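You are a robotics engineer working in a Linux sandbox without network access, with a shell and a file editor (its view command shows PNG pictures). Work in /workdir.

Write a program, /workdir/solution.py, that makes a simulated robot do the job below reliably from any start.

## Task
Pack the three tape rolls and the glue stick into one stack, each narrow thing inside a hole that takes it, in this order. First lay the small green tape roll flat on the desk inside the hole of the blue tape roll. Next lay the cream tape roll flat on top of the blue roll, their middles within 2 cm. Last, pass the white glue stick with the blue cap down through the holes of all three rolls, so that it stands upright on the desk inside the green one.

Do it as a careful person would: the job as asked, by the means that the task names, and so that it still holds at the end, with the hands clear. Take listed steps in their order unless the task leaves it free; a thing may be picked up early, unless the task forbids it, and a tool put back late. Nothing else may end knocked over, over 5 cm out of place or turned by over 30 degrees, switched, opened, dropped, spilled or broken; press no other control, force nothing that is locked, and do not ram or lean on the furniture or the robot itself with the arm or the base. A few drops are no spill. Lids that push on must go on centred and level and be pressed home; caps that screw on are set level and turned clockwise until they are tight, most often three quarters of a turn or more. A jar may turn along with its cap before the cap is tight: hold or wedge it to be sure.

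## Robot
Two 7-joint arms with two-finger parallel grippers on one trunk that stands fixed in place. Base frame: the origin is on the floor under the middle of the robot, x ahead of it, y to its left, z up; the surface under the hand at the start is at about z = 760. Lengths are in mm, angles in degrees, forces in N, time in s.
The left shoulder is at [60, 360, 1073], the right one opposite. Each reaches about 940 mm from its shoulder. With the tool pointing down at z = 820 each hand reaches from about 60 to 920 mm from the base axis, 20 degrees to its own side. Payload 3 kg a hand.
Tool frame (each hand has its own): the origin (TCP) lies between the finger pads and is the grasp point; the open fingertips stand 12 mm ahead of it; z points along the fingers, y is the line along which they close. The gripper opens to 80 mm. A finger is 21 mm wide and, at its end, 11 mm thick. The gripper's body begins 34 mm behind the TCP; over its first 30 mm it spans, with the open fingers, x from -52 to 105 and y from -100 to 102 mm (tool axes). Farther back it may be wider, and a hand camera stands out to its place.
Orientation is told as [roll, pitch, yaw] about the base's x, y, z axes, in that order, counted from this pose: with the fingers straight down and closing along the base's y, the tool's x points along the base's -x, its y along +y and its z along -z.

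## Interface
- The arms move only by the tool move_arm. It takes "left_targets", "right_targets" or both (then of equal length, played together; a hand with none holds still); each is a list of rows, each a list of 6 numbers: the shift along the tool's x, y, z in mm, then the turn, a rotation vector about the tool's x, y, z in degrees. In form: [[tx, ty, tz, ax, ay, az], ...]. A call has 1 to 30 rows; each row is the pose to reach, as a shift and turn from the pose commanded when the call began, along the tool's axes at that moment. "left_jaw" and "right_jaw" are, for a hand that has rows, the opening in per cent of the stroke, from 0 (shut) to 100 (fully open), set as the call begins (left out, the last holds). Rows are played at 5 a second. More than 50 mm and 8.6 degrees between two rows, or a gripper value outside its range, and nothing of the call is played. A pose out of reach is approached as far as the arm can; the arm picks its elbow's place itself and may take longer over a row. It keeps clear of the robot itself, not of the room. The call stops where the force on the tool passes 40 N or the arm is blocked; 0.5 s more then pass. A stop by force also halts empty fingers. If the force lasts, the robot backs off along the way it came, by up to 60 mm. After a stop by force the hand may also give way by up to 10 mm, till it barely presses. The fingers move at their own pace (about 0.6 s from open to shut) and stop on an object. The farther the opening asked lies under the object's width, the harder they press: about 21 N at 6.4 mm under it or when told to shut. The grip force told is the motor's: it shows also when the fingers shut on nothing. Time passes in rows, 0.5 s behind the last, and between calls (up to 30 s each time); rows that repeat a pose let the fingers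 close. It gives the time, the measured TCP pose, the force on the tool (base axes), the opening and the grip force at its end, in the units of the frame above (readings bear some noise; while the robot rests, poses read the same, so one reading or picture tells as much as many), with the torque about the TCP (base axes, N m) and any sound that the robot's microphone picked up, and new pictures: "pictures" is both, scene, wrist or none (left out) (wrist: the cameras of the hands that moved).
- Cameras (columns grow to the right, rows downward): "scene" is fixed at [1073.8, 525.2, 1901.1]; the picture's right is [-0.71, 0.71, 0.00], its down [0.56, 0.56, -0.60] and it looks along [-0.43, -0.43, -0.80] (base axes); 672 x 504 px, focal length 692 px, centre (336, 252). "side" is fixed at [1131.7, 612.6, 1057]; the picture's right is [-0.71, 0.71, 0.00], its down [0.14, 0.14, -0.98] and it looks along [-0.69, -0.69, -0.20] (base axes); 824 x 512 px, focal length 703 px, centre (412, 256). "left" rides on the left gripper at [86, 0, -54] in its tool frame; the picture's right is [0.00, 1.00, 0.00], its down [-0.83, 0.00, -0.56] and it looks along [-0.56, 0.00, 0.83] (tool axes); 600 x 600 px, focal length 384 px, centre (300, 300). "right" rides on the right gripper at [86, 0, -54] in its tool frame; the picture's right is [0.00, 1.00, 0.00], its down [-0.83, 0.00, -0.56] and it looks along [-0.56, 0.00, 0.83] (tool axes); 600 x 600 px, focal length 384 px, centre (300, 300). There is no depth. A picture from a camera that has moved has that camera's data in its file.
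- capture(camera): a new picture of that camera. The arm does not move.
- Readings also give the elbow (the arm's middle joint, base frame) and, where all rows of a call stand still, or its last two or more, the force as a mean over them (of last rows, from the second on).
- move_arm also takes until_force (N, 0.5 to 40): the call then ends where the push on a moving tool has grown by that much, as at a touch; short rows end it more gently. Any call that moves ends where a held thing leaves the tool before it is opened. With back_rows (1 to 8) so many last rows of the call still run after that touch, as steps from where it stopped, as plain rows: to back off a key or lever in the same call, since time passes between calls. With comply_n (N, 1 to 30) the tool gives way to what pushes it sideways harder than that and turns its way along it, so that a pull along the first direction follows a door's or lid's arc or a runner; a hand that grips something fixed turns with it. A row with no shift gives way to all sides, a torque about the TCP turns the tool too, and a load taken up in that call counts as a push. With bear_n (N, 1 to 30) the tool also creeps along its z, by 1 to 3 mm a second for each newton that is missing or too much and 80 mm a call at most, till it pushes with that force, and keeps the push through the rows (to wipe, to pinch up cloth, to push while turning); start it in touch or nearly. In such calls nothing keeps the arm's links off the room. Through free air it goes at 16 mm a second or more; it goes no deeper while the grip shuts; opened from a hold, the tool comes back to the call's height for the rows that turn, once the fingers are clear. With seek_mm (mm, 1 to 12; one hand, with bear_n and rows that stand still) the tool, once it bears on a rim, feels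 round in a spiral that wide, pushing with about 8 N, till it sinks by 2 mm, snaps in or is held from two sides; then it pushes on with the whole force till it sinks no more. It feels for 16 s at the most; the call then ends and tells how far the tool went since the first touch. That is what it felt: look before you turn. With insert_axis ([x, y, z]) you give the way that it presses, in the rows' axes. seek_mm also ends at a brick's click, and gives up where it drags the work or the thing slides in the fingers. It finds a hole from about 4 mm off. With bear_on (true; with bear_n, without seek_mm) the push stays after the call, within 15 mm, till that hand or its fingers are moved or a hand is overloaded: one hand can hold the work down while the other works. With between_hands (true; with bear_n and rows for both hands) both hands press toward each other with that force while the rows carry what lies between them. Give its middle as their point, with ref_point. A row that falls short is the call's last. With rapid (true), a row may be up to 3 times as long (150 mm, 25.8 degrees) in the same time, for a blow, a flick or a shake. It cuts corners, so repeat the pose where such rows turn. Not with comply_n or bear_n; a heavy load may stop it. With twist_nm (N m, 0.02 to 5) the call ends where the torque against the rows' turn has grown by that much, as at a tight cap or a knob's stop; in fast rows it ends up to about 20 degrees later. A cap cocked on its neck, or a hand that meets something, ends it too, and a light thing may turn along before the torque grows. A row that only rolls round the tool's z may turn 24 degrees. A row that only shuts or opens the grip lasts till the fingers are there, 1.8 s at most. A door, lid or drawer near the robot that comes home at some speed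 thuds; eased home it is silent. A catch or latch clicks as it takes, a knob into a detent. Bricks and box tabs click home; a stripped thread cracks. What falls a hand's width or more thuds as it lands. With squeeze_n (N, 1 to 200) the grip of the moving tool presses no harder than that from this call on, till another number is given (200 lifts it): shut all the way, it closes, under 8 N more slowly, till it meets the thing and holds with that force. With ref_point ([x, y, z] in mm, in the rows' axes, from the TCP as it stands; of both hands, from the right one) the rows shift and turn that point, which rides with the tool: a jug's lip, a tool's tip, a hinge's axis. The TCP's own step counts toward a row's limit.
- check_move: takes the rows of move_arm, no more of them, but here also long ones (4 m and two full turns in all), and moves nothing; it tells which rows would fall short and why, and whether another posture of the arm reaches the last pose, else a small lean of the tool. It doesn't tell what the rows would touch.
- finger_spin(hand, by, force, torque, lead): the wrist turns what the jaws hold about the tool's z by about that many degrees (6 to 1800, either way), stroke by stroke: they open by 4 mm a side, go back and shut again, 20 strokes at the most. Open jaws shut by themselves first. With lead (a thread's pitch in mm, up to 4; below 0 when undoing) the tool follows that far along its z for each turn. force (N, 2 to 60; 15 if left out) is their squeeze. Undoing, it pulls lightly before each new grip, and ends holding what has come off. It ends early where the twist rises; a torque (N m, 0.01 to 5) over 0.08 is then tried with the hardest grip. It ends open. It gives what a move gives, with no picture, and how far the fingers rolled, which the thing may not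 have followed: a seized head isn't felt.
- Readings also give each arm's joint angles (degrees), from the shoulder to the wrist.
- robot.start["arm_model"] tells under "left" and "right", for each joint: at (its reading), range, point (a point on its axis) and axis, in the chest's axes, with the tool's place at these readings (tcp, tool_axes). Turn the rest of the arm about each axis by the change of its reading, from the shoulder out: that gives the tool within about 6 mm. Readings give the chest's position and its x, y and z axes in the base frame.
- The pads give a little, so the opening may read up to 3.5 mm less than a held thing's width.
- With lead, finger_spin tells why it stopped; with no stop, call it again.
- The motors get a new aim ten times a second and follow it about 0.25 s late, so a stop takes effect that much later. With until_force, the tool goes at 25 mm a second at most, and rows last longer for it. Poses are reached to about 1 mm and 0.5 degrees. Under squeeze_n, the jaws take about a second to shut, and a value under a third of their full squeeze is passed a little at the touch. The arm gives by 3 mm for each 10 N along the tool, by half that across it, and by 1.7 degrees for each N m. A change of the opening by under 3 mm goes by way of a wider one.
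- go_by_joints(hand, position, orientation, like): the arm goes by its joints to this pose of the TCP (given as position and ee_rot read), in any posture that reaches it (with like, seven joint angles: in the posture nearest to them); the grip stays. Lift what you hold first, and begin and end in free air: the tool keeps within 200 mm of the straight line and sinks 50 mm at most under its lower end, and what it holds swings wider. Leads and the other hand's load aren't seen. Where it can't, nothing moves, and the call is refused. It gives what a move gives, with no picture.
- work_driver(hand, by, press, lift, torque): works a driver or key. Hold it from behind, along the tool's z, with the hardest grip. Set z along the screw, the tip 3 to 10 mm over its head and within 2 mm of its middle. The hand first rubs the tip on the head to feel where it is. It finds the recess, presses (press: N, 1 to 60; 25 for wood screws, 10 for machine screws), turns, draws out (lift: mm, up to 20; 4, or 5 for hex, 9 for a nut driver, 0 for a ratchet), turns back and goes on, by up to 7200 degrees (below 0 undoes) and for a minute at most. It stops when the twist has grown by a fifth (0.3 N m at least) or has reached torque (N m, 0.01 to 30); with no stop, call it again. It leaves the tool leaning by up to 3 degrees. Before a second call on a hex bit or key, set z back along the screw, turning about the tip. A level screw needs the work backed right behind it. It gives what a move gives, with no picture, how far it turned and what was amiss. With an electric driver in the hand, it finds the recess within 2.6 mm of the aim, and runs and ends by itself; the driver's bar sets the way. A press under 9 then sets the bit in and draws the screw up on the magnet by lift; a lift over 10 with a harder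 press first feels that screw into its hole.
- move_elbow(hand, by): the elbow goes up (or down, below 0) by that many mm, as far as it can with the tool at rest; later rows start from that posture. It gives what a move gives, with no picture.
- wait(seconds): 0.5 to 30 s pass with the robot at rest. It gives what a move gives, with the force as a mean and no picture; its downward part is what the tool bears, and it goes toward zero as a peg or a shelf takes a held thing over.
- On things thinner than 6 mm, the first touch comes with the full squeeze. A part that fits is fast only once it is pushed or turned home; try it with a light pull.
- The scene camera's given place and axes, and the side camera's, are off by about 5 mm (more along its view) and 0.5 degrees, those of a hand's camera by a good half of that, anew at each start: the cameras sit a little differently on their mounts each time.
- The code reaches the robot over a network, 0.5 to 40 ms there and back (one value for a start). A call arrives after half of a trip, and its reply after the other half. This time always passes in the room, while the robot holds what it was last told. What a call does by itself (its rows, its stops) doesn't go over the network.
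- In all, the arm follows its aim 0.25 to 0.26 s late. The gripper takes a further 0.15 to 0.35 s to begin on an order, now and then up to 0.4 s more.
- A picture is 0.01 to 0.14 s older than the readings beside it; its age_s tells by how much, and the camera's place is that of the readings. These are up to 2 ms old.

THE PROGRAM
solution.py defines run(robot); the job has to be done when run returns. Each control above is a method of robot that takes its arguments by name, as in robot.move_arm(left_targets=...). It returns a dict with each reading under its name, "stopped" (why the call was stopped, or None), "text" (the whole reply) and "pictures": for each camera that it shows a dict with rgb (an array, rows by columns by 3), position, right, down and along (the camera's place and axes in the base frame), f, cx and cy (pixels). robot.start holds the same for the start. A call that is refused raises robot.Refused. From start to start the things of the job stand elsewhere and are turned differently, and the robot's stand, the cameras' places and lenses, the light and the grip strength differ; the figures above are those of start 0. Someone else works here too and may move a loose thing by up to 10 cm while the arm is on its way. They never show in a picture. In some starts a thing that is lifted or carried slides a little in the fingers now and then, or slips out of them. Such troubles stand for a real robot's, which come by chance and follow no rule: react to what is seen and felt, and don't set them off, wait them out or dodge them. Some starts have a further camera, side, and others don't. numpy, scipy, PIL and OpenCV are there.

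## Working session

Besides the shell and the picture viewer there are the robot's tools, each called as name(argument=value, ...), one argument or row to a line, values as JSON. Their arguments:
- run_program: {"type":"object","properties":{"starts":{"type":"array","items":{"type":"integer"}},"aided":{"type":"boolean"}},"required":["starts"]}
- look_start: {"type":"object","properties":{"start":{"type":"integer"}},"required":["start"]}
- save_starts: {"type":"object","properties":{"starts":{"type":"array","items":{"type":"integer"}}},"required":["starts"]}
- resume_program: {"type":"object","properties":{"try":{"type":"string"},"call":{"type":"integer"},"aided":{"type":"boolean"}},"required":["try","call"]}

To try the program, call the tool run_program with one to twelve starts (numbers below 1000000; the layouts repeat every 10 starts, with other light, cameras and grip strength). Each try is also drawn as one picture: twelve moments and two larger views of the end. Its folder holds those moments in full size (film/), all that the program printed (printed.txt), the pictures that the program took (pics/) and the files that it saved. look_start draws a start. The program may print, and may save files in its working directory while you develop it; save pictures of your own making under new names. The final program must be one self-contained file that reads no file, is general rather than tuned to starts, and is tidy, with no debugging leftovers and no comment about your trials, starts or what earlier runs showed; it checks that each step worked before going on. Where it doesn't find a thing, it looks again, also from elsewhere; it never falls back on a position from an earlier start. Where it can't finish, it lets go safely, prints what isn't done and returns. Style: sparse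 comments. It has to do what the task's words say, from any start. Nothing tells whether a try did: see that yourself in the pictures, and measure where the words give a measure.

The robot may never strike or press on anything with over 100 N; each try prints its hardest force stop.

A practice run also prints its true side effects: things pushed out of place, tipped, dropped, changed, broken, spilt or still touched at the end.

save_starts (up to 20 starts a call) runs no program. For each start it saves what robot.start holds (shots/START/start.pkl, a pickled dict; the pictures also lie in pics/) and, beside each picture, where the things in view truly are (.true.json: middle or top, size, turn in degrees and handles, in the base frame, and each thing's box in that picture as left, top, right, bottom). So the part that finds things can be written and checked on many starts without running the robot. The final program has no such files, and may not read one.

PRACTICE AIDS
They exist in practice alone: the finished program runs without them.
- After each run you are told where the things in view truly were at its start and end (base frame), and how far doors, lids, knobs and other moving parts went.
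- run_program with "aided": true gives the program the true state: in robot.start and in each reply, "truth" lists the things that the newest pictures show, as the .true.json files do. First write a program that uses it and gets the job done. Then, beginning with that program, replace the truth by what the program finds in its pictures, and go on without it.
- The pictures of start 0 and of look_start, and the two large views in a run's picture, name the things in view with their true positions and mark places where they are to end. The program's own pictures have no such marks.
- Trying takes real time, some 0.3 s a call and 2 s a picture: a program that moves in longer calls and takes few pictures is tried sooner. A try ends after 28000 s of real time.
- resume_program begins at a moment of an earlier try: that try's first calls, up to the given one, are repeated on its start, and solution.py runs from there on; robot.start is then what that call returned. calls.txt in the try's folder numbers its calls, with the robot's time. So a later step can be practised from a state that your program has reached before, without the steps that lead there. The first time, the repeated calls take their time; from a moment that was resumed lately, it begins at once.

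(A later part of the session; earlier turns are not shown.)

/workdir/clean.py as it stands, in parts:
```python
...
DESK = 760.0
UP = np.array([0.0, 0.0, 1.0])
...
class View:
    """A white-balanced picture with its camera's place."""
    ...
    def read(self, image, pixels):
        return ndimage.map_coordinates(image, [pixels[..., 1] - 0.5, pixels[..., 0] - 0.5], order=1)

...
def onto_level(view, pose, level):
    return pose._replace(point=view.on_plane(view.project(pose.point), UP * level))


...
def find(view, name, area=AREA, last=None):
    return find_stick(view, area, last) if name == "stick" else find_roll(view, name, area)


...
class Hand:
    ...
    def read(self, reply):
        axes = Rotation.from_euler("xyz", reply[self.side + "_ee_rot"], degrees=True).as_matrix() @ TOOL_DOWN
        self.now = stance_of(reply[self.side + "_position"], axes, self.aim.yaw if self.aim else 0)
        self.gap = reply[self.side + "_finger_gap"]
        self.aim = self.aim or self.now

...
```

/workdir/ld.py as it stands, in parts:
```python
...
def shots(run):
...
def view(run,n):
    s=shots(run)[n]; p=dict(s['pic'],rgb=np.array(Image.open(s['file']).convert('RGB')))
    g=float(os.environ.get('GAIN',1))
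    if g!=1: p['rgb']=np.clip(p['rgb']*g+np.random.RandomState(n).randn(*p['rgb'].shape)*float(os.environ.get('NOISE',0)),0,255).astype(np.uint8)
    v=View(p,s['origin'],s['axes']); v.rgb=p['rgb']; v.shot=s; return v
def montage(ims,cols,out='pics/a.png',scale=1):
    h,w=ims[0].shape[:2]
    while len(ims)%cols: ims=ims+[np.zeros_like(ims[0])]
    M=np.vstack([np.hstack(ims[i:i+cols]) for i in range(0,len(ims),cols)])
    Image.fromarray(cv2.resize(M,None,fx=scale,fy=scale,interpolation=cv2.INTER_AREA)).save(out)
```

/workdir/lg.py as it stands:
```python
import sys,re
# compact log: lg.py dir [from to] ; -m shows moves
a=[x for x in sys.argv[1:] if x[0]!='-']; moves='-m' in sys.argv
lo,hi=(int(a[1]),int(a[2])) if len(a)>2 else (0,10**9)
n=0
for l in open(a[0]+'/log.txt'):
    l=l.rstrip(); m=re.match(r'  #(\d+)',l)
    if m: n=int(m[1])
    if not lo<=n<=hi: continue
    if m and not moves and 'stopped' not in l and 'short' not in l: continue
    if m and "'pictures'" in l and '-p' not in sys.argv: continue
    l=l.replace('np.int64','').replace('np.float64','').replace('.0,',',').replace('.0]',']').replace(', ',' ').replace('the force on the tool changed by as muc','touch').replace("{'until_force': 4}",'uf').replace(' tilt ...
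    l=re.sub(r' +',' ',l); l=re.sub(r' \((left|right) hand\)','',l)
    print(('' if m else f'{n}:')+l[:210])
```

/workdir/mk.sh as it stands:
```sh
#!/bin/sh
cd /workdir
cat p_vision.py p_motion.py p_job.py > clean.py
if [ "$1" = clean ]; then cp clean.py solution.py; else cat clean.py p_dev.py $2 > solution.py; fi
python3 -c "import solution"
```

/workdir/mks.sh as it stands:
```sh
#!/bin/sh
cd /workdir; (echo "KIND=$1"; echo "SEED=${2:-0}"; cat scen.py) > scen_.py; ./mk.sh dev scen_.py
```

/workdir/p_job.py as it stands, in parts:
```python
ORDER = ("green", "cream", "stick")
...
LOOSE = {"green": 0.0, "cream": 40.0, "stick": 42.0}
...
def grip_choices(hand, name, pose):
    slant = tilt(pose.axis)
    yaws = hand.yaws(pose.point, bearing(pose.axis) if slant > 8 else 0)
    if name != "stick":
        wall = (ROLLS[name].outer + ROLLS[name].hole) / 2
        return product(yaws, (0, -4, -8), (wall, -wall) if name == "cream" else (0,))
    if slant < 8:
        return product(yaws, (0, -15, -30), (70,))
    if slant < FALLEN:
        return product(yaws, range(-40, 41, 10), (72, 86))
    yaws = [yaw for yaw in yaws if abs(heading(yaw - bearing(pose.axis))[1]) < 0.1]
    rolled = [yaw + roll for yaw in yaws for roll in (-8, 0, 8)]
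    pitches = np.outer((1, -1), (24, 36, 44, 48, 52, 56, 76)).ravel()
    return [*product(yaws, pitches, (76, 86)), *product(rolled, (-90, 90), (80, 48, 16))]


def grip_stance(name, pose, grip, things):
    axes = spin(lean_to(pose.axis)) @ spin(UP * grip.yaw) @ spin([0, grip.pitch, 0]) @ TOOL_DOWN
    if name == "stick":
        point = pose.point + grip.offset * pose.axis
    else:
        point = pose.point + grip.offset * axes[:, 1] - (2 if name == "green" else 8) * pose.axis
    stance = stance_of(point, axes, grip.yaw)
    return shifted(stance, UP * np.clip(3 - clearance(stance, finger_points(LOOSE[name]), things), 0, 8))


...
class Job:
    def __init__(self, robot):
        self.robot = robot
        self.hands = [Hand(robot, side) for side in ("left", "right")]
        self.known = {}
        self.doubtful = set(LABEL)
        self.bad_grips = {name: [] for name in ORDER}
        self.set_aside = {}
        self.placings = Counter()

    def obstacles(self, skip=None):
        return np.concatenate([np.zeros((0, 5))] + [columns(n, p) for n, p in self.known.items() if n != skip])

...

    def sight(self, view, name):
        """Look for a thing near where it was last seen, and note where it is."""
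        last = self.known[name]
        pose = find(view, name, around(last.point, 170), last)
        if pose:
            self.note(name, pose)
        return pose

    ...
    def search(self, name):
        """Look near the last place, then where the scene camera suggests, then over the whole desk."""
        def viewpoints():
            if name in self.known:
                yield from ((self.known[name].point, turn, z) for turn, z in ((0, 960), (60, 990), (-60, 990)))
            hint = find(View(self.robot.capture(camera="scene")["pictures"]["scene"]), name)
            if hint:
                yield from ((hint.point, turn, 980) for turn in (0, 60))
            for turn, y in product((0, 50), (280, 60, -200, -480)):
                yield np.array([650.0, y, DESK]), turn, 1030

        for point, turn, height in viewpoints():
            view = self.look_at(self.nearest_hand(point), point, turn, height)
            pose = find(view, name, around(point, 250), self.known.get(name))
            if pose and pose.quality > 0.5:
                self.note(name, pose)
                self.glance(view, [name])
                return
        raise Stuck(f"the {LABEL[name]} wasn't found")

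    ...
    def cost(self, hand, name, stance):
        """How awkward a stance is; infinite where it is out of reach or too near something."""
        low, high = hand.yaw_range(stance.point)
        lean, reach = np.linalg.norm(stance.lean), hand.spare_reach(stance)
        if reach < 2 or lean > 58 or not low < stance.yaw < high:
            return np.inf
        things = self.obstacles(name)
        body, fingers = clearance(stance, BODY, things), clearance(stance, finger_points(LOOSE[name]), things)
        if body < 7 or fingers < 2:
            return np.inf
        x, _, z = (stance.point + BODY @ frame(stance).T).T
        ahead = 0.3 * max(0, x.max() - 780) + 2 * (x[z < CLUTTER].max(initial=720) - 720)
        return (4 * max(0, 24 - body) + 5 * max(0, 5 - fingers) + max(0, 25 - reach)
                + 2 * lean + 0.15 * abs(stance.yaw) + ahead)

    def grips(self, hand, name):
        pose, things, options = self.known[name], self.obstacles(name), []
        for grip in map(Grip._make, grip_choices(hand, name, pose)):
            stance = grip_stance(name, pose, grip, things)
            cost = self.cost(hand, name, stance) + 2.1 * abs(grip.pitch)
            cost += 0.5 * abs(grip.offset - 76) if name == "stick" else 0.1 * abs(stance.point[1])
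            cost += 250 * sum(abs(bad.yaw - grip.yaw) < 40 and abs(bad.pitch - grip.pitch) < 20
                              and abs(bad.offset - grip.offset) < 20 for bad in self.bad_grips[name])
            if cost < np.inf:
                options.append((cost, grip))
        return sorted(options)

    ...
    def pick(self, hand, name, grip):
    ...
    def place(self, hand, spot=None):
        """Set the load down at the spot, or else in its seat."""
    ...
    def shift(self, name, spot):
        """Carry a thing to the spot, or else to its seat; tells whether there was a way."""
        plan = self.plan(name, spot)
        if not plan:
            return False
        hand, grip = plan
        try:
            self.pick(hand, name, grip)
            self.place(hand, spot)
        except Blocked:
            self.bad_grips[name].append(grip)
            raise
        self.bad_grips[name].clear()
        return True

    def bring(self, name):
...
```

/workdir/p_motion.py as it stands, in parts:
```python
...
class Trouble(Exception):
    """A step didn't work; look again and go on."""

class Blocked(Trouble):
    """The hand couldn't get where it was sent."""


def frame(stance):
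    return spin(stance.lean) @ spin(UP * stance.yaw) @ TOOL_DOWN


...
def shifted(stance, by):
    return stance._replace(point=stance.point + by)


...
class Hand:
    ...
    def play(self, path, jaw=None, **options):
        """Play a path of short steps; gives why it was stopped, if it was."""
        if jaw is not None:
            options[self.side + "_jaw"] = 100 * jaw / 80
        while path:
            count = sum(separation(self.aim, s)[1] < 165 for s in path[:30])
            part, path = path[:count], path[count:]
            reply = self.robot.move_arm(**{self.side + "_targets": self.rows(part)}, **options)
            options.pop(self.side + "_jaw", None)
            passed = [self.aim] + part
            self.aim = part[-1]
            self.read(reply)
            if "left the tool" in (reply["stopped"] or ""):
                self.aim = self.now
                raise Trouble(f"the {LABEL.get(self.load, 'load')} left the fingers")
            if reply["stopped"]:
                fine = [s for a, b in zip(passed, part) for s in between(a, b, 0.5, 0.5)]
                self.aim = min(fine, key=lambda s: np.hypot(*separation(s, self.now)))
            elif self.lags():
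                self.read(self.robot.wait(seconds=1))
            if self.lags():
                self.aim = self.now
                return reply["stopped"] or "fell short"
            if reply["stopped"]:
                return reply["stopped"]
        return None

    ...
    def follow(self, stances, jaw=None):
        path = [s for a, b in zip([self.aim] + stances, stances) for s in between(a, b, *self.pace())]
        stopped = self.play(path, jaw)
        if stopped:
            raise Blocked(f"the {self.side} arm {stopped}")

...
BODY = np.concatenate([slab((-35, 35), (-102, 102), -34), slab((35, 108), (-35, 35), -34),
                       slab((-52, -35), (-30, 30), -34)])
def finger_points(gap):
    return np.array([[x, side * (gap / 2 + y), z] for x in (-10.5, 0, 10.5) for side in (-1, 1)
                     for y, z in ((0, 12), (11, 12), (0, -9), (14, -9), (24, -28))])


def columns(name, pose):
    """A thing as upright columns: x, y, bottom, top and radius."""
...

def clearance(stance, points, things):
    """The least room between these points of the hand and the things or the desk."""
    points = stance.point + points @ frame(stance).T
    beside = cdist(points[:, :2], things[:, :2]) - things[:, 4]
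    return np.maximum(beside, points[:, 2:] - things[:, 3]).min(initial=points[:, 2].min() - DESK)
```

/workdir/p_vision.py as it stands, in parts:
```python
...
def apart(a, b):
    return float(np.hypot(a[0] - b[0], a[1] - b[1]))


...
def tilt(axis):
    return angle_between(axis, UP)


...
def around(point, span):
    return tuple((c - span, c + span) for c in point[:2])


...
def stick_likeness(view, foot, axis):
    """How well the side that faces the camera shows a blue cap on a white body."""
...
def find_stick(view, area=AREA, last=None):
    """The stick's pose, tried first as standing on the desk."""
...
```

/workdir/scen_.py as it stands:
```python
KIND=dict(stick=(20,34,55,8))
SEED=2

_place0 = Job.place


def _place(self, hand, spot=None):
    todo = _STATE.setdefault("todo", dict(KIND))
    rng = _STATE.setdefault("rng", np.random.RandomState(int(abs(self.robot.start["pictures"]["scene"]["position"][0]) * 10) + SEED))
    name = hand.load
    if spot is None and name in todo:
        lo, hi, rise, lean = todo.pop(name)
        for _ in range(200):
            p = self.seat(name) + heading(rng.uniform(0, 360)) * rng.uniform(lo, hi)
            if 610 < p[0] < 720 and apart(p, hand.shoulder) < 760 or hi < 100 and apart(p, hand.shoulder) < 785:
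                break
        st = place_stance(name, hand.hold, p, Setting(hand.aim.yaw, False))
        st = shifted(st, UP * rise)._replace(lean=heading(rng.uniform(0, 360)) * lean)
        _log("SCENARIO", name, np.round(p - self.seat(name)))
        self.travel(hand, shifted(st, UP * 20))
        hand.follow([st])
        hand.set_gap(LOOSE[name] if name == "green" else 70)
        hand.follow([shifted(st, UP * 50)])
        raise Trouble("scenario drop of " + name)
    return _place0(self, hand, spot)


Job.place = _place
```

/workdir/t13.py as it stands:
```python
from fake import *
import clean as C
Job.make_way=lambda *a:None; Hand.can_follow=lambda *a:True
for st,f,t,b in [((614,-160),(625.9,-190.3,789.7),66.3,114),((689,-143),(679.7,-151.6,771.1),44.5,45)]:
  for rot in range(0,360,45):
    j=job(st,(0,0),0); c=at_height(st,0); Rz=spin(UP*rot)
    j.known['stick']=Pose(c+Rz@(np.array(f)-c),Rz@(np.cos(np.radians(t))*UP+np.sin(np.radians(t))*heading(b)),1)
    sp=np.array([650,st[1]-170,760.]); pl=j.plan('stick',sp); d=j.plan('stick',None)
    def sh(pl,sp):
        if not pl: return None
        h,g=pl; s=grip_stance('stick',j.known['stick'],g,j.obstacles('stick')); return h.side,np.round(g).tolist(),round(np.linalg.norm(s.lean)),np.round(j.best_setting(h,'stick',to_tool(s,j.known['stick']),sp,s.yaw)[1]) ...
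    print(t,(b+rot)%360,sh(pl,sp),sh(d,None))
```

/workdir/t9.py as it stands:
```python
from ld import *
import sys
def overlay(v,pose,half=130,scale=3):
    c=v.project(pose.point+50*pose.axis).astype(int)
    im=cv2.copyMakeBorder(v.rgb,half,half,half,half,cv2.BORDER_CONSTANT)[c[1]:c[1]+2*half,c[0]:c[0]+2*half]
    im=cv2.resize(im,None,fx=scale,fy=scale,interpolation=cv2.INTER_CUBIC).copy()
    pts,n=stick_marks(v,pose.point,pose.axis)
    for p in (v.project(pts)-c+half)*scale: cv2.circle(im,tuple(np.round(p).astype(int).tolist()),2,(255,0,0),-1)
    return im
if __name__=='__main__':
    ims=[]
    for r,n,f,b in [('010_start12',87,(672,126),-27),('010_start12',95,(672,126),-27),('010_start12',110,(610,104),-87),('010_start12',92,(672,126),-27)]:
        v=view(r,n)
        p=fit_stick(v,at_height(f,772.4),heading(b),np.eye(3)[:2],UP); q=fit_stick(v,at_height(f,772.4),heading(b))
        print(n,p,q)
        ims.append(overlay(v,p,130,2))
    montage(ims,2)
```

run_program(
  starts=[21,23,26,28],
  aided=true,
)

```text
start 21: the program ran to its end; ended at 216 s after 144 calls; force stops 0; side effects: none; picture: runs/013_start21/film.png
truly, at the start (base frame, mm): insulating tape middle [541.0, 46.0, 769.0], turned 146.0 degrees; desk top top [900.0, -150.0, 760.0], turned -90.0 degrees; masking tape middle [627.0, -390.0, 772.0], turned 104.0 degrees; masking tape middle [597.0, -82.0, 772.0], turned -90.0 degrees; glue stick middle [583.0, 178.0, 808.0], turned 60.0 degrees; sponge middle [805.0, 220.0, 776.0]; bench scale tare button middle [799.0, -5.0, 779.0], slid to -0.0 (shut 0.0, open 2.0); bench scale middle [885.0, 50.0, 769.0], turned -90.0 degrees; filler tin lid middle [798.0, -85.0, 762.0], turned -65.0 degrees; sanding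 block middle [915.0, 220.0, 776.0], turned -10.0 degrees; filler tin middle [865.0, -115.0, 771.0], turned -90.0 degrees; folded cleaning cloth middle [870.0, 390.0, 770.0], turned -86.0 degrees; art brush middle [778.0, -220.0, 765.0], turned -88.0 degrees; usb stick middle [785.0, -435.0, 764.0], turned -70.0 degrees; marker pen middle [805.0, -200.0, 769.0], turned -93.0 degrees
truly, at the end (base frame, mm): insulating tape middle [596.0, -82.0, 769.0], turned 143.0 degrees; desk top top [900.0, -150.0, 760.0], turned -90.0 degrees; masking tape middle [596.0, -82.0, 797.0], turned 104.0 degrees; masking tape middle [597.0, -82.0, 772.0], turned -90.0 degrees; glue stick middle [596.0, -82.0, 808.0], turned 51.0 degrees; usb stick middle [785.0, -435.0, 764.0], turned -70.0 degrees
truly, parts that move: bench scale tare button slides from 0 (shut) to 2 (open) mm: -0 at the start, -0 to -0 on the way, -0 at the end; dryer start key slides from 0 (shut) to 2 (open) mm: -0 at the start, -0 to -0 on the way, -0 at the end; dryer dial turns from 0 (shut) to 120 (open) degrees: 0 at the start, 0 to 0 on the way, 0 at the end; top cabinet drawer slides from 0 (shut) to 335 (open) mm: 0 at the start, 0 to 0 on the way, 0 at the end
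Trying again: the green roll isn't seen where it was.
Trying again: the cream roll left the fingers.
Trying again: the glue stick left the fingers.
Done: the rolls are stacked and the glue stick stands inside them.

start 23: the program ran to its end; ended at 497 s after 267 calls; force stops 0; side effects: glue stick tipped; glue stick was dropped, not set down; picture: runs/013_start23/film.png
truly, at the start (base frame, mm): insulating tape middle [694.0, 62.0, 769.0], turned 11.0 degrees; desk top top [900.0, -200.0, 760.0], turned -90.0 degrees; masking tape middle [578.0, -547.0, 772.0], turned 0.0 degrees; masking tape middle [615.0, -159.0, 772.0], turned -90.0 degrees; glue stick middle [644.0, -53.0, 808.0], turned -23.0 degrees; sponge middle [805.0, 170.0, 776.0]; sanding block middle [915.0, 170.0, 776.0], turned -10.0 degrees; bench scale tare button middle [799.0, -55.0, 779.0], slid to -0.0 (shut 0.0, open 2.0); bench scale middle [885.0, 0.0, 769.0], turned -90.0 degrees; folded cleaning cloth middle [870.0, 340.0, 770.0], turned -86.0 degrees; filler tin lid middle [798.0, -135.0, 762.0], turned -65.0 degrees; filler tin middle [865.0, -165.0, 771.0], turned -90.0 degrees; art brush middle [778.0, -270.0, 765.0], turned -88.0 degrees
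truly, at the end (base frame, mm): insulating tape middle [615.0, -159.0, 769.0], turned 10.0 degrees; desk top top [900.0, -200.0, 760.0], turned -90.0 degrees; masking tape middle [613.0, -159.0, 797.0], turned 1.0 degrees; masking tape middle [615.0, -159.0, 772.0], turned -90.0 degrees; glue stick middle [608.0, -148.0, 811.0], turned -108.0 degrees; usb stick middle [785.0, -485.0, 764.0], turned -70.0 degrees; art brush middle [778.0, -270.0, 765.0], turned -88.0 degrees
truly, parts that move: bench scale tare button slides from 0 (shut) to 2 (open) mm: -0 at the start, -0 to -0 on the way, -0 at the end; dryer dial turns from 0 (shut) to 120 (open) degrees: 0 at the start, 0 to 0 on the way, 0 at the end; dryer start key slides from 0 (shut) to 2 (open) mm: -0 at the start, -0 to -0 on the way, -0 at the end; small printer dial turns from 0 (shut) to 120 (open) degrees: 0 at the start, 0 to 0 on the way, 0 at the end; small printer spool turntable turns from 0 (shut) to 360 (open) degrees: -0 at the start, -0 to -0 on the way, -0 at the end; small printer power switch turns from -12 (shut) to 12 (open) degrees: -12 at the start, -12 to -12 on the way, -12 at the end; dryer lid turns from 0 (shut) to 95 (open) degrees: -0 at the start, -0 to -0 on the way, -0 at the end
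Trying again: scenario drop of stick.
Trying again: the glue stick isn't where it was.
Trying again: no way to bring the glue stick to its place was found.
Trying again: the glue stick isn't where it was.
Trying again: the glue stick isn't seen where it was.
Trying again: the glue stick isn't where it was.
Trying again: the glue stick isn't seen where it was.
Trying again: the glue stick isn't where it was.
Trying again: the glue stick isn't seen where it was.
Trying again: the glue stick isn't where it was.
Trying again: the glue stick isn't seen where it was.
Trying again: the glue stick isn't where it was.
Trying again: the glue stick isn't seen where it was.
Trying again: the glue stick isn't where it was.
Trying again: the glue stick isn't seen where it was.
Trying again: the glue stick isn't where it was.
Trying again: no way to bring the glue stick to its place was found.
Not finished, as the glue stick isn't where it was: the glue stick isn't known to stand on the desk inside the green roll.

start 26: the program ran to its end; ended at 202 s after 124 calls; force stops 0; side effects: none; picture: runs/013_start26/film.png
truly, at the start (base frame, mm): insulating tape middle [551.0, -36.0, 769.0], turned -85.0 degrees; desk top top [900.0, -200.0, 760.0], turned -90.0 degrees; masking tape middle [573.0, -325.0, 772.0], turned -134.0 degrees; masking tape middle [689.0, -143.0, 772.0], turned -90.0 degrees; glue stick middle [540.0, 147.0, 808.0], turned 157.0 degrees; sponge middle [805.0, 170.0, 776.0]; bench scale tare button middle [799.0, -55.0, 779.0], slid to -0.0 (shut 0.0, open 2.0); bench scale middle [885.0, 0.0, 769.0], turned -90.0 degrees; filler tin lid middle [798.0, -135.0, 762.0], turned -65.0 degrees; sanding block middle [915.0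, 170.0, 776.0], turned -10.0 degrees; filler tin middle [865.0, -165.0, 771.0], turned -90.0 degrees; folded cleaning cloth middle [870.0, 340.0, 770.0], turned -86.0 degrees
truly, at the end (base frame, mm): insulating tape middle [645.0, -71.0, 769.0], turned -85.0 degrees; desk top top [900.0, -200.0, 760.0], turned -90.0 degrees; masking tape middle [645.0, -70.0, 797.0], turned -134.0 degrees; masking tape middle [645.0, -71.0, 772.0], turned -86.0 degrees; glue stick middle [644.0, -71.0, 808.0], turned 157.0 degrees; usb stick middle [785.0, -485.0, 764.0], turned -70.0 degrees; art brush middle [778.0, -270.0, 765.0], turned -88.0 degrees
truly, parts that move: bench scale tare button slides from 0 (shut) to 2 (open) mm: -0 at the start, -0 to -0 on the way, -0 at the end; dryer start key slides from 0 (shut) to 2 (open) mm: -0 at the start, -0 to -0 on the way, -0 at the end; dryer dial turns from 0 (shut) to 120 (open) degrees: 0 at the start, 0 to 0 on the way, 0 at the end; top cabinet drawer slides from 0 (shut) to 335 (open) mm: 0 at the start, 0 to 0 on the way, 0 at the end
Trying again: scenario drop of stick.
Done: the rolls are stacked and the glue stick stands inside them.

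start 28: the program ran to its end; ended at 540 s after 296 calls; force stops 0; side effects: glue stick tipped; picture: runs/013_start28/film.png
truly, at the start (base frame, mm): insulating tape middle [541.0, 117.0, 769.0], turned -141.0 degrees; desk top top [900.0, -200.0, 760.0], turned -90.0 degrees; masking tape middle [600.0, -455.0, 772.0], turned 139.0 degrees; masking tape middle [585.0, -19.0, 772.0], turned -90.0 degrees; glue stick middle [691.0, 19.0, 808.0], turned -95.0 degrees; usb stick middle [785.0, -485.0, 764.0], turned -70.0 degrees; art brush middle [778.0, -270.0, 765.0], turned -88.0 degrees; marker pen middle [805.0, -250.0, 769.0], turned -93.0 degrees; printed enclosure middle [865.0, -380.0, 771.0], turned -90.0 degrees; brass nozzle middle [857.0, -485.0, 769.0], turned -90.0 degrees; sponge middle [805.0, 170.0, 776.0]; nozzle dish middle [870.0, -485.0, 767.0], turned 0.0 degrees; brass nozzle middle [881.0, -485.0, 769.0], turned -90.0 degrees; printed plaque middle [862.0, -265.0, 767.0], turned -90.0 degrees; bench scale tare button middle [799.0, -55.0, 779.0], slid to -0.0 (shut 0.0, open 2.0); filler tin lid middle [798.0, -135.0, 762.0], turned -65.0 degrees
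truly, at the end (base frame, mm): insulating tape middle [584.0, -19.0, 769.0], turned -141.0 degrees; desk top top [900.0, -200.0, 760.0], turned -90.0 degrees; masking tape middle [584.0, -18.0, 797.0], turned 139.0 degrees; masking tape middle [585.0, -19.0, 772.0], turned -90.0 degrees; glue stick middle [574.0, -13.0, 811.0], turned -101.0 degrees; usb stick middle [785.0, -485.0, 764.0], turned -70.0 degrees; art brush middle [778.0, -270.0, 765.0], turned -88.0 degrees
truly, parts that move: bench scale tare button slides from 0 (shut) to 2 (open) mm: -0 at the start, -0 to -0 on the way, -0 at the end; dryer dial turns from 0 (shut) to 120 (open) degrees: 0 at the start, 0 to 0 on the way, 0 at the end; top cabinet drawer slides from 0 (shut) to 335 (open) mm: 0 at the start, 0 to 0 on the way, 0 at the end; second cabinet drawer slides from 0 (shut) to 335 (open) mm: 0 at the start, 0 to 0 on the way, 0 at the end; dryer start key slides from 0 (shut) to 2 (open) mm: -0 at the start, -0 to -0 on the way, -0 at the end; dryer lid turns from 0 (shut) to 95 (open) degrees: -0 at the start, -0 to -0 on the way, -0 at the end
Trying again: the cream roll isn't seen where it was.
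Trying again: scenario drop of stick.
Trying again: the glue stick isn't where it was.
Trying again: the glue stick isn't seen where it was.
Trying again: the glue stick isn't where it was.
Trying again: the glue stick isn't seen where it was.
Trying again: the glue stick isn't where it was.
Trying again: the glue stick isn't seen where it was.
Trying again: the glue stick isn't where it was.
Trying again: the glue stick isn't seen where it was.
Trying again: the glue stick isn't where it was.
Trying again: the glue stick isn't seen where it was.
Trying again: the glue stick isn't where it was.
Trying again: the glue stick isn't seen where it was.
Trying again: the glue stick isn't where it was.
Trying again: the glue stick isn't seen where it was.
Trying again: the glue stick isn't where it was.
Trying again: the glue stick isn't seen where it was.
Not finished, as the glue stick isn't where it was: the glue stick isn't known to stand on the desk inside the green roll.
```

```bash
cd /workdir && for s in 23 28; do echo == $s; python3 lg.py runs/013_start$s | sed -n '/SCENARIO/,$p' | grep  "sight stick\|found\|PICK" | cut -c1-150 | head -12; done; python3 - <<'E'
from t9 import *
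import re
ims=[]
for r in ('013_start23','013_start28'):
    L=open(f'runs/{r}/log.txt').read().split('SCENARIO')[1].split('\n'); n=0; c=0
    for l in L:
        m=re.match(r'  #(\d+)',l)
        if m: n=int(m[1])
        if 'sight stick' in l and c<3:
            c+=1; v=view(r,n); ims.append(cv2.resize(v.rgb,(450,450)))
montage(ims,3)
E
```

```text
== 23
96: found stick [633.4 -185 789.8] tilt 66.1 brg 124 q 1.00 TRUE [608 -148 811] tilt 65 z [775 846]
99:PICK right stick Grip(yaw=(-55.97397510180535) pitch=(24) offset=76)
101: sight stick [737.6 -333.8 871.7] tilt 94.5 brg 44 q 0.81 TRUE [608 -148 811] tilt 65 z [775 846]
103:!! bring no way to bring the glue stick to its place was found
107: found stick [632.6 -181.1 785.8] tilt 62.2 brg 127 q 0.69 TRUE [608 -148 811] tilt 65 z [775 846]
110:PICK right stick Grip(yaw=(-53.08235612372165) pitch=(24) offset=76)
112: sight stick [632.1 -184.2 789.4] tilt 64.0 brg 124 q 0.80 TRUE [608 -148 811] tilt 65 z [775 846]
115: sight stick [839.7 -218.6 833.5] tilt 87.9 brg -131 q 0.76 TRUE [608 -148 811] tilt 65 z [775 846]
119:PICK right stick Grip(yaw=(48.887807059492474) pitch=(52) offset=76)
121: sight stick None TRUE [608 -148 811] tilt 65 z [775 846]
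130: found stick [633.5 -185.6 789.6] tilt 67.0 brg 124 q 1.00 TRUE [608 -148 811] tilt 65 z [775 846]
133:PICK right stick Grip(yaw=(-56.40366782314544) pitch=(24) offset=86)
== 28
97: found stick [614.6 -29.9 790.3] tilt 65.0 brg 158 q 1.00 TRUE [574 -13 811] tilt 65 z [775 846]
100:PICK right stick Grip(yaw=(-22.333452897060596) pitch=(24) offset=76)
102: sight stick [614.4 -30.4 789.2] tilt 64.3 brg 157 q 0.84 TRUE [574 -13 811] tilt 65 z [775 846]
106: sight stick [796.2 -174.6 838] tilt 90.0 brg -125 q 0.78 TRUE [574 -13 811] tilt 65 z [775 846]
110:PICK right stick Grip(yaw=(55.142367778918555) pitch=(44) offset=86)
112: sight stick None TRUE [574 -13 811] tilt 65 z [775 846]
121: found stick [615 -30.1 789.7] tilt 65.6 brg 158 q 0.98 TRUE [574 -13 811] tilt 65 z [775 846]
124:PICK right stick Grip(yaw=(-22.201150894726993) pitch=(24) offset=76)
126: sight stick [614.4 -30.2 789.3] tilt 64.5 brg 158 q 0.82 TRUE [574 -13 811] tilt 65 z [775 846]
131: sight stick [784.6 -164.6 840.1] tilt 91.1 brg -120 q 0.73 TRUE [574 -13 811] tilt 65 z [775 846]
135:PICK right stick Grip(yaw=(59.5470976165259) pitch=(48) offset=86)
137: sight stick None TRUE [574 -13 811] tilt 65 z [775 846]
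```

View /workdir/pics/a.png

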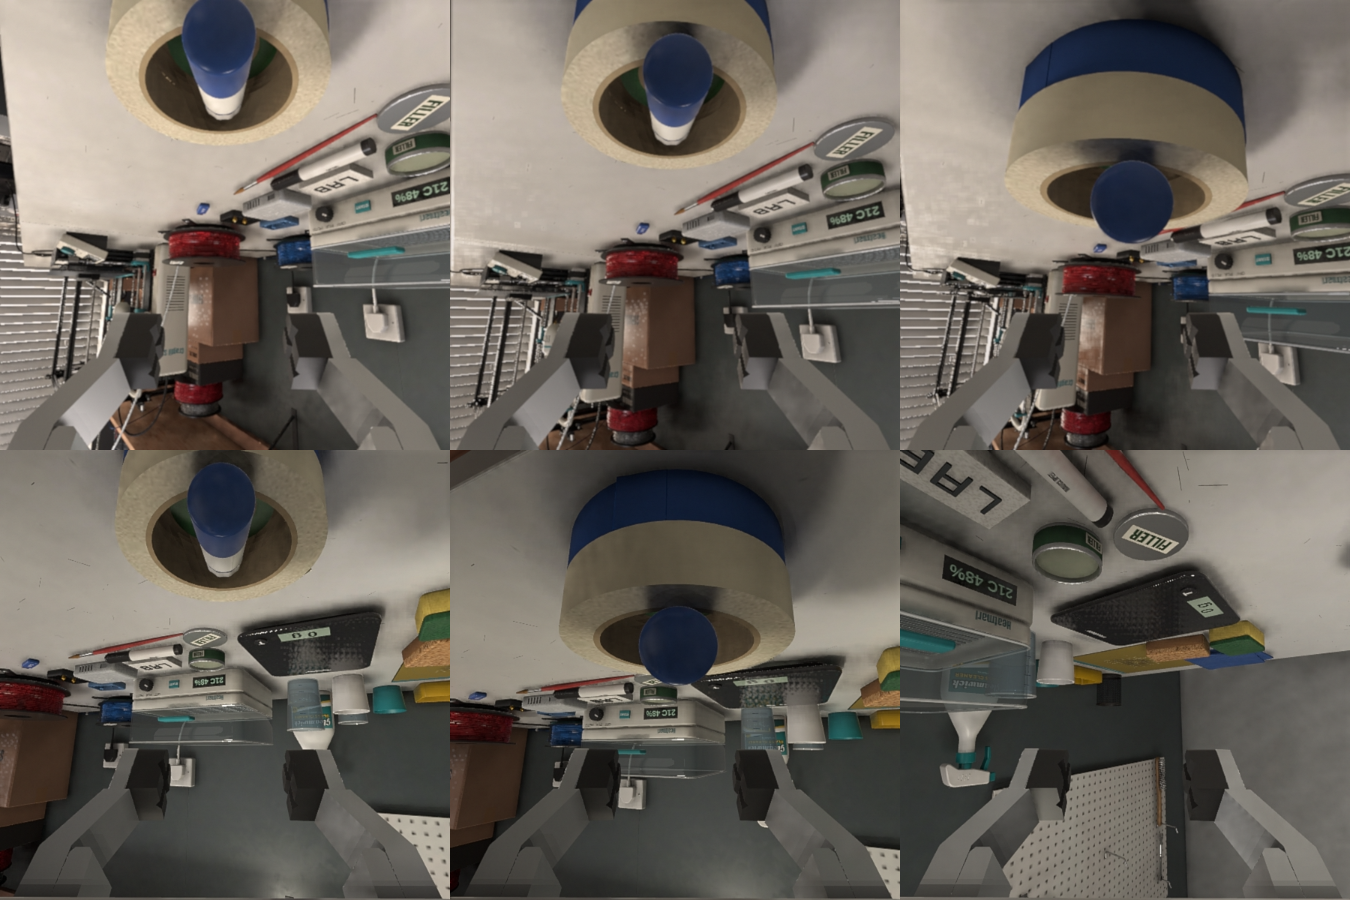

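```bash
cd /workdir && cat > t14.py <<'E'
from t9 import *
import p_vision as V
from multiprocessing import Pool
import glob
def one(a):
    r,n=a; v=view(r,n); s=v.shot
    tr=[x for x in s['truth'] if x['name']=='glue stick']
    p=find_stick(v,around(s['now'][0],250))
    if not p: return r,n,None,tr and tr[0]['tilt'],tr and apart(tr[0]['centre'],s['now'][0])
    ok=bool(tr) and np.linalg.norm(p.point+48*p.axis-tr[0]['centre'])<16
    return r,n,ok,p,float(stick_likeness(v,p.point,p.axis))
if __name__=='__main__':
    A=[]
    for r in sorted(os.path.basename(d) for d in glob.glob('runs/01[0-9]_*')):
        S=shots(r); k=0; seen=[]
        for n,s in S.items():
            tr=[x for x in s['truth'] or [] if x['name']=='glue stick']
            if s['load']=='stick' or not s['truth'] or not s['file']: continue
            key=np.r_[s['now'][0],s['now'][1],tr[0]['centre'] if tr else [0,0,0]]
            if any(np.abs(key-q).max()<8 for q in seen): continue
            if tr and tr[0]['tilt']>5 or n%9==0: A.append((r,n)); seen.append(key)
    with Pool(2) as P: R=P.map(one,A,8)
    pickle.dump(R,open('t14.pkl','wb'))
    T=np.array([(x[3].quality,x[4]) for x in R if x[2] and tilt(x[3].axis)>5]); print(len(R),'true fallen',len(T),np.percentile(T,[0,5,20,50],axis=0).round(2).tolist())
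    T=np.array([(x[3].quality,x[4]) for x in R if x[2] and tilt(x[3].axis)<5]); print('true standing',len(T),np.percentile(T,[0,5,20,50],axis=0).round(2).tolist())
    print('missed near',[(x[0][-7:],x[1],x[3]) for x in R if x[2] is None and x[3] and x[4]<100])
    ims=[]
    for x in R:
        if x[2] is not None and not x[2]:
            print('FP',x[0],x[1],(x[3].point+48*x[3].axis).round(),round(tilt(x[3].axis)),round(x[3].quality,2),round(x[4],2))
            ims.append(overlay(view(x[0],x[1]),x[3],70,2))
    if ims: montage(ims[:15],5)
E
time python3 t14.py 2>&1 | cut -c1-600 | head -40
```

```text
/workdir/t14.py:11: DeprecationWarning: Conversion of an array with ndim > 0 to a scalar is deprecated, and will error in future. Ensure you extract a single element from your array before performing this operation. (Deprecated NumPy 1.25.)
  return r,n,ok,p,float(stick_likeness(v,p.point,p.axis))
/workdir/t14.py:11: DeprecationWarning: Conversion of an array with ndim > 0 to a scalar is deprecated, and will error in future. Ensure you extract a single element from your array before performing this operation. (Deprecated NumPy 1.25.)
  return r,n,ok,p,float(stick_likeness(v,p.point,p.axis))
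178 true fallen 83 [[0.61, 0.79], [0.74, 0.98], [0.81, 1.09], [0.89, 1.2]]
true standing 22 [[0.5, 0.76], [0.59, 0.78], [0.69, 0.96], [0.94, 1.08]]
missed near [('start11', 102, 90), ('start22', 110, 90), ('start23', 101, 65), ('start23', 112, 65), ('start23', 115, 65), ('start23', 135, 65), ('start28', 174, 65)]
FP 012_start22 116 [ 848. -293.  838.] 75 0.68 1.2
FP 013_start28 102 [ 729. -260.  869.] 94 0.8 0.65
FP 013_start28 106 [ 769. -214.  838.] 90 0.78 1.2
FP 013_start28 224 [ 765. -213.  839.] 90 0.78 1.19
real	1m27.998s
user	2m47.592s
sys	0m0.439s
```

View /workdir/pics/a.png

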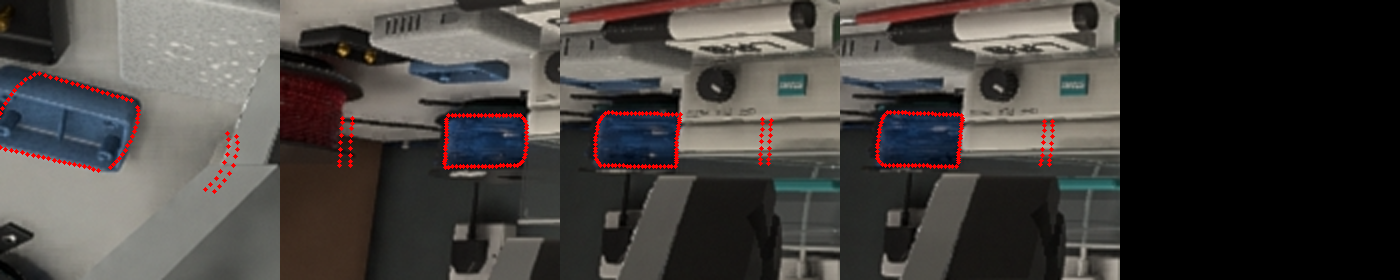

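```bash
cd /workdir && python3 - <<'E'
def rep(a,b,n=1):
    global s
    assert s.count(a)==n,(s.count(a),a)
    s=s.replace(a,b)
s=open('p_motion.py').read()
rep('''def clearance(stance, points, things):
    """The least room between these points of the hand and the things or the desk."""
    points = stance.point + points @ frame(stance).T
    beside''','''def carried(stance, points):
    return stance.point + points @ frame(stance).T


def clearance(points, things):
    """The least room between the points and the things or the desk."""
    beside''')
open('p_motion.py','w').write(s)
s=open('p_job.py').read()
rep('''    return shifted(stance, UP * np.clip(3 - clearance(stance, finger_points(LOOSE[name]), things), 0, 8))
''','''    room = clearance(carried(stance, finger_points(LOOSE[name])), things)
    return shifted(stance, UP * np.clip(3 - room, 0, 8))
''')
rep('''        things = self.obstacles(name)
        body, fingers = clearance(stance, BODY, things), clearance(stance, finger_points(LOOSE[name]), things)
''','''        things, shell = self.obstacles(name), carried(stance, BODY)
        body, fingers = clearance(shell, things), clearance(carried(stance, finger_points(LOOSE[name])), things)
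''')
rep("x, _, z = (stance.point + BODY @ frame(stance).T).T","x, _, z = shell.T")
rep('''    slant = tilt(pose.axis)
    yaws = hand''','''    """Grips worth trying; none is pitched so that the camera would see the stick end on."""
    slant = tilt(pose.axis)
    yaws = hand''')
rep("range(-40, 41, 10)","range(-40, 1, 10)")
rep("    pitches = np.outer((1, -1), (24, 36, 44, 48, 52, 56, 76)).ravel()\n","    pitches = (-24, -36, -44, -48, -52, -56, -76, 76)\n")
rep('''    def sight(self, view, name):
        """Look for a thing near where it was last seen, and note where it is."""
        last = self.known[name]
        pose = find(view, name, around(last.point, 170), last)
''','''    def detect(self, view, name, area):
        """A thing's pose; a stick that would float in the air is something else that is blue."""
        pose = find(view, name, area, self.known.get(name))
        floats = pose and name == "stick" and clearance(columns(name, pose)[:, :3], self.obstacles(name)) > 20
        return None if floats else pose

    def sight(self, view, name):
        """Look for a thing near where it was last seen, and note where it is."""
        pose = self.detect(view, name, around(self.known[name].point, 170))
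''')
rep('''            hint = find(View(self.robot.capture(camera="scene")["pictures"]["scene"]), name)
            if hint:
                yield from ((hint.point, turn, 980) for turn in (0, 60))
''','''            scene = View(self.robot.capture(camera="scene")["pictures"]["scene"])
            hint = find(scene, name)
            if hint:
                yield from ((onto_level(scene, hint, DESK + 15).point, turn, 980) for turn in (0, 60))
''')
rep("pose = find(view, name, around(point, 250), self.known.get(name))","pose = self.detect(view, name, around(point, 250))")
open('p_job.py','w').write(s)
E
./mk.sh dev; python3 t13.py | cut -c1-140; ./mks.sh "dict(stick=(20,34,55,8))" 2
```

```text
66.3 114 ('right', [114.0, -24.0, 76.0], 42, [114.0, 0.0]) None
66.3 159 ('right', [159.0, -24.0, 76.0], 42, [159.0, 0.0]) None
66.3 204 ('right', [204.0, -24.0, 76.0], 42, [189.0, 0.0]) None
66.3 249 ('left', [-111.0, -52.0, 76.0], 14, [-51.0, 0.0]) None
66.3 294 ('right', [-66.0, -24.0, 76.0], 42, [-36.0, 0.0]) None
66.3 339 ('right', [-21.0, -24.0, 76.0], 42, [-21.0, 0.0]) None
66.3 24 ('right', [24.0, -24.0, 76.0], 42, [24.0, 0.0]) None
66.3 69 ('right', [69.0, -24.0, 76.0], 42, [69.0, 0.0]) None
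44.5 45 ('right', [15.0, -20.0, 86.0], 29, [19.0, 0.0]) None
44.5 90 ('right', [0.0, 0.0, 86.0], 44, [0.0, 0.0]) ('right', [0.0, 0.0, 86.0], 44, [0.0, 0.0])
44.5 135 ('right', [45.0, 0.0, 86.0], 44, [45.0, 0.0]) ('right', [-15.0, 0.0, 86.0], 44, [-15.0, 0.0])
44.5 180 ('right', [0.0, 0.0, 86.0], 44, [0.0, 0.0]) ('right', [0.0, 0.0, 86.0], 44, [0.0, 0.0])
44.5 225 ('right', [-45.0, 0.0, 86.0], 45, [-45.0, 0.0]) ('right', [15.0, 0.0, 86.0], 44, [15.0, 0.0])
44.5 270 ('right', [-0.0, 0.0, 86.0], 44, [0.0, 0.0]) ('right', [-0.0, 0.0, 86.0], 44, [0.0, 0.0])
44.5 315 ('right', [-15.0, 0.0, 86.0], 44, [-15.0, 0.0]) ('right', [-15.0, 0.0, 86.0], 44, [-15.0, 0.0])
44.5 0 ('right', [-0.0, -20.0, 72.0], 25, [-0.0, 0.0]) None
```

```bash
cd /workdir && python3 - <<'E'
def rep(a,b,n=1):
    global s
    assert s.count(a)==n,(s.count(a),a)
    s=s.replace(a,b)
s=open('p_motion.py').read()
rep('''

class Blocked(Trouble):
    """The hand couldn't get where it was sent."""
''','')
rep("raise Blocked(","raise Trouble(")
open('p_motion.py','w').write(s)
s=open('p_job.py').read()
rep("raise Blocked(","raise Trouble(",2)
rep('''        hand, grip = plan
        try:
            self.pick(hand, name, grip)
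            self.place(hand, spot)
        except Blocked:
            self.bad_grips[name].append(grip)
            raise
        self.bad_grips[name].clear()
        return True
''','''        hand, grip = plan
        self.tried[name].append((self.known[name].point, grip))
        self.pick(hand, name, grip)
        self.place(hand, spot)
        self.tried[name].clear()
        return True
''')
rep("self.bad_grips = {name: [] for name in ORDER}","self.tried = {name: [] for name in ORDER}")
rep('''        pose, things, options = self.known[name], self.obstacles(name), []
''','''        """The hand's possible grips with their costs; those like one that failed at this place come last."""
        pose, things, options = self.known[name], self.obstacles(name), []
        failed = [grip for point, grip in self.tried[name] if apart(point, pose.point) < 12]
''')
rep('''            cost += 250 * sum(abs(bad.yaw - grip.yaw) < 40 and abs(bad.pitch - grip.pitch) < 20
                              and abs(bad.offset - grip.offset) < 20 for bad in self.bad_grips[name])
''','''            cost += 250 * sum(np.all(np.abs(np.subtract(grip, other)) < (40, 20, 20)) for other in failed)
''')
open('p_job.py','w').write(s)
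E
./mks.sh "dict(stick=(20,34,55,8))" 2
```

```text
(no output)
```

run_program(
  starts=[23,28,26,20],
  aided=true,
)

```text
start 23: the program ran to its end; ended at 236 s after 152 calls; force stops 0; side effects: none; picture: runs/014_start23/film.png
truly, at the start (base frame, mm): insulating tape middle [694.0, 62.0, 769.0], turned 11.0 degrees; desk top top [900.0, -200.0, 760.0], turned -90.0 degrees; masking tape middle [578.0, -547.0, 772.0], turned 0.0 degrees; masking tape middle [615.0, -159.0, 772.0], turned -90.0 degrees; glue stick middle [644.0, -53.0, 808.0], turned -23.0 degrees; sponge middle [805.0, 170.0, 776.0]; sanding block middle [915.0, 170.0, 776.0], turned -10.0 degrees; bench scale tare button middle [799.0, -55.0, 779.0], slid to -0.0 (shut 0.0, open 2.0); bench scale middle [885.0, 0.0, 769.0], turned -90.0 degrees; folded cleaning cloth middle [870.0, 340.0, 770.0], turned -86.0 degrees; filler tin lid middle [798.0, -135.0, 762.0], turned -65.0 degrees; filler tin middle [865.0, -165.0, 771.0], turned -90.0 degrees; art brush middle [778.0, -270.0, 765.0], turned -88.0 degrees
truly, at the end (base frame, mm): insulating tape middle [614.0, -160.0, 769.0], turned 12.0 degrees; desk top top [900.0, -200.0, 760.0], turned -90.0 degrees; masking tape middle [614.0, -160.0, 797.0], turned 0.0 degrees; masking tape middle [615.0, -159.0, 772.0], turned -90.0 degrees; glue stick middle [613.0, -160.0, 808.0], turned 15.0 degrees; usb stick middle [785.0, -485.0, 764.0], turned -70.0 degrees; art brush middle [778.0, -270.0, 765.0], turned -88.0 degrees
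truly, parts that move: bench scale tare button slides from 0 (shut) to 2 (open) mm: -0 at the start, -0 to -0 on the way, -0 at the end; dryer dial turns from 0 (shut) to 120 (open) degrees: 0 at the start, 0 to 0 on the way, 0 at the end; dryer start key slides from 0 (shut) to 2 (open) mm: -0 at the start, -0 to -0 on the way, -0 at the end; small printer dial turns from 0 (shut) to 120 (open) degrees: 0 at the start, 0 to 0 on the way, 0 at the end; small printer spool turntable turns from 0 (shut) to 360 (open) degrees: -0 at the start, -0 to -0 on the way, -0 at the end; small printer power switch turns from -12 (shut) to 12 (open) degrees: -12 at the start, -12 to -12 on the way, -12 at the end
Trying again: the green roll isn't where it was.
Trying again: scenario drop of stick.
Done: the rolls are stacked and the glue stick stands inside them.

start 28: the program ran to its end; ended at 190 s after 123 calls; force stops 0; side effects: none; picture: runs/014_start28/film.png
truly, at the start (base frame, mm): insulating tape middle [541.0, 117.0, 769.0], turned -141.0 degrees; desk top top [900.0, -200.0, 760.0], turned -90.0 degrees; masking tape middle [600.0, -455.0, 772.0], turned 139.0 degrees; masking tape middle [585.0, -19.0, 772.0], turned -90.0 degrees; glue stick middle [691.0, 19.0, 808.0], turned -95.0 degrees; usb stick middle [785.0, -485.0, 764.0], turned -70.0 degrees; art brush middle [778.0, -270.0, 765.0], turned -88.0 degrees; marker pen middle [805.0, -250.0, 769.0], turned -93.0 degrees; printed enclosure middle [865.0, -380.0, 771.0], turned -90.0 degrees; brass nozzle middle [857.0, -485.0, 769.0], turned -90.0 degrees; sponge middle [805.0, 170.0, 776.0]; nozzle dish middle [870.0, -485.0, 767.0], turned 0.0 degrees; brass nozzle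 middle [881.0, -485.0, 769.0], turned -90.0 degrees; printed plaque middle [862.0, -265.0, 767.0], turned -90.0 degrees; bench scale tare button middle [799.0, -55.0, 779.0], slid to -0.0 (shut 0.0, open 2.0); filler tin lid middle [798.0, -135.0, 762.0], turned -65.0 degrees
truly, at the end (base frame, mm): insulating tape middle [584.0, -18.0, 769.0], turned -140.0 degrees; desk top top [900.0, -200.0, 760.0], turned -90.0 degrees; masking tape middle [583.0, -17.0, 797.0], turned 138.0 degrees; masking tape middle [585.0, -19.0, 772.0], turned -90.0 degrees; glue stick middle [582.0, -18.0, 808.0], turned -159.0 degrees; usb stick middle [785.0, -485.0, 764.0], turned -70.0 degrees; art brush middle [778.0, -270.0, 765.0], turned -88.0 degrees
truly, parts that move: bench scale tare button slides from 0 (shut) to 2 (open) mm: -0 at the start, -0 to -0 on the way, -0 at the end; dryer dial turns from 0 (shut) to 120 (open) degrees: 0 at the start, 0 to 0 on the way, 0 at the end; top cabinet drawer slides from 0 (shut) to 335 (open) mm: 0 at the start, 0 to 0 on the way, 0 at the end; second cabinet drawer slides from 0 (shut) to 335 (open) mm: 0 at the start, 0 to 0 on the way, 0 at the end; dryer start key slides from 0 (shut) to 2 (open) mm: -0 at the start, -0 to -0 on the way, -0 at the end
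Trying again: scenario drop of stick.
Trying again: the glue stick isn't seen where it was.
Done: the rolls are stacked and the glue stick stands inside them.

start 26: the program ran to its end; ended at 238 s after 151 calls; force stops 0; side effects: none; picture: runs/014_start26/film.png
truly, at the start (base frame, mm): insulating tape middle [551.0, -36.0, 769.0], turned -85.0 degrees; desk top top [900.0, -200.0, 760.0], turned -90.0 degrees; masking tape middle [573.0, -325.0, 772.0], turned -134.0 degrees; masking tape middle [689.0, -143.0, 772.0], turned -90.0 degrees; glue stick middle [540.0, 147.0, 808.0], turned 157.0 degrees; sponge middle [805.0, 170.0, 776.0]; bench scale tare button middle [799.0, -55.0, 779.0], slid to -0.0 (shut 0.0, open 2.0); bench scale middle [885.0, 0.0, 769.0], turned -90.0 degrees; filler tin lid middle [798.0, -135.0, 762.0], turned -65.0 degrees; sanding block middle [915.0, 170.0, 776.0], turned -10.0 degrees; filler tin middle [865.0, -165.0, 771.0], turned -90.0 degrees; folded cleaning cloth middle [870.0, 340.0, 770.0], turned -86.0 degrees
truly, at the end (base frame, mm): insulating tape middle [689.0, -147.0, 769.0], turned -84.0 degrees; desk top top [900.0, -200.0, 760.0], turned -90.0 degrees; masking tape middle [690.0, -144.0, 797.0], turned -134.0 degrees; masking tape middle [689.0, -143.0, 772.0], turned -90.0 degrees; glue stick middle [688.0, -147.0, 808.0], turned -160.0 degrees; usb stick middle [785.0, -485.0, 764.0], turned -70.0 degrees; art brush middle [778.0, -270.0, 765.0], turned -88.0 degrees
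truly, parts that move: bench scale tare button slides from 0 (shut) to 2 (open) mm: -0 at the start, -0 to -0 on the way, -0 at the end; dryer start key slides from 0 (shut) to 2 (open) mm: -0 at the start, -0 to -0 on the way, -0 at the end; dryer dial turns from 0 (shut) to 120 (open) degrees: 0 at the start, 0 to 0 on the way, 0 at the end; top cabinet drawer slides from 0 (shut) to 335 (open) mm: 0 at the start, 0 to 0 on the way, 0 at the end
Trying again: the green roll isn't where it was.
Trying again: scenario drop of stick.
Done: the rolls are stacked and the glue stick stands inside them.

start 20: the program ran to its end; ended at 326 s after 189 calls; force stops 0; side effects: none; picture: runs/014_start20/film.png
truly, at the start (base frame, mm): insulating tape middle [626.0, 286.0, 769.0], turned 1.0 degrees; desk top top [950.0, -150.0, 760.0], turned -90.0 degrees; masking tape middle [619.0, -430.0, 772.0], turned -31.0 degrees; masking tape middle [620.0, -161.0, 772.0], turned -90.0 degrees; glue stick middle [777.0, 155.0, 808.0], turned 9.0 degrees; sponge middle [855.0, 220.0, 776.0]; bench scale tare button middle [849.0, -5.0, 779.0], slid to -0.0 (shut 0.0, open 2.0); usb stick middle [835.0, -435.0, 764.0], turned -70.0 degrees; art brush middle [828.0, -220.0, 765.0], turned -88.0 degrees; bench scale middle [935.0, 50.0, 769.0], turned -90.0 degrees; filler tin lid middle [848.0, -85.0, 762.0], turned -65.0 degrees; marker pen middle [855.0, -200.0, 769.0], turned -93.0 degrees; sanding block middle [965.0, 220.0, 776.0], turned -10.0 degrees; brass nozzle middle [907.0, -435.0, 769.0], turned -90.0 degrees; printed enclosure middle [915.0, -330.0, 771.0], turned -90.0 degrees; nozzle dish middle [920.0, -435.0, 767.0], turned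 0.0 degrees
truly, at the end (base frame, mm): insulating tape middle [617.0, -157.0, 769.0], turned 3.0 degrees; desk top top [950.0, -150.0, 760.0], turned -90.0 degrees; masking tape middle [620.0, -162.0, 797.0], turned -34.0 degrees; masking tape middle [620.0, -161.0, 772.0], turned -90.0 degrees; glue stick middle [617.0, -157.0, 808.0], turned 44.0 degrees
truly, parts that move: bench scale tare button slides from 0 (shut) to 2 (open) mm: -0 at the start, -0 to -0 on the way, -0 at the end; dryer start key slides from 0 (shut) to 2 (open) mm: -0 at the start, -0 to -0 on the way, -0 at the end; dryer dial turns from 0 (shut) to 120 (open) degrees: 0 at the start, 0 to 0 on the way, 0 at the end; top cabinet drawer slides from 0 (shut) to 335 (open) mm: 0 at the start, 0 to 0 on the way, 0 at the end; second cabinet drawer slides from 0 (shut) to 335 (open) mm: 0 at the start, 0 to 0 on the way, 0 at the end
Trying again: scenario drop of stick.
Trying again: the glue stick can't be brought to its place with this hand.
Trying again: the glue stick left the fingers.
Done: the rolls are stacked and the glue stick stands inside them.
```

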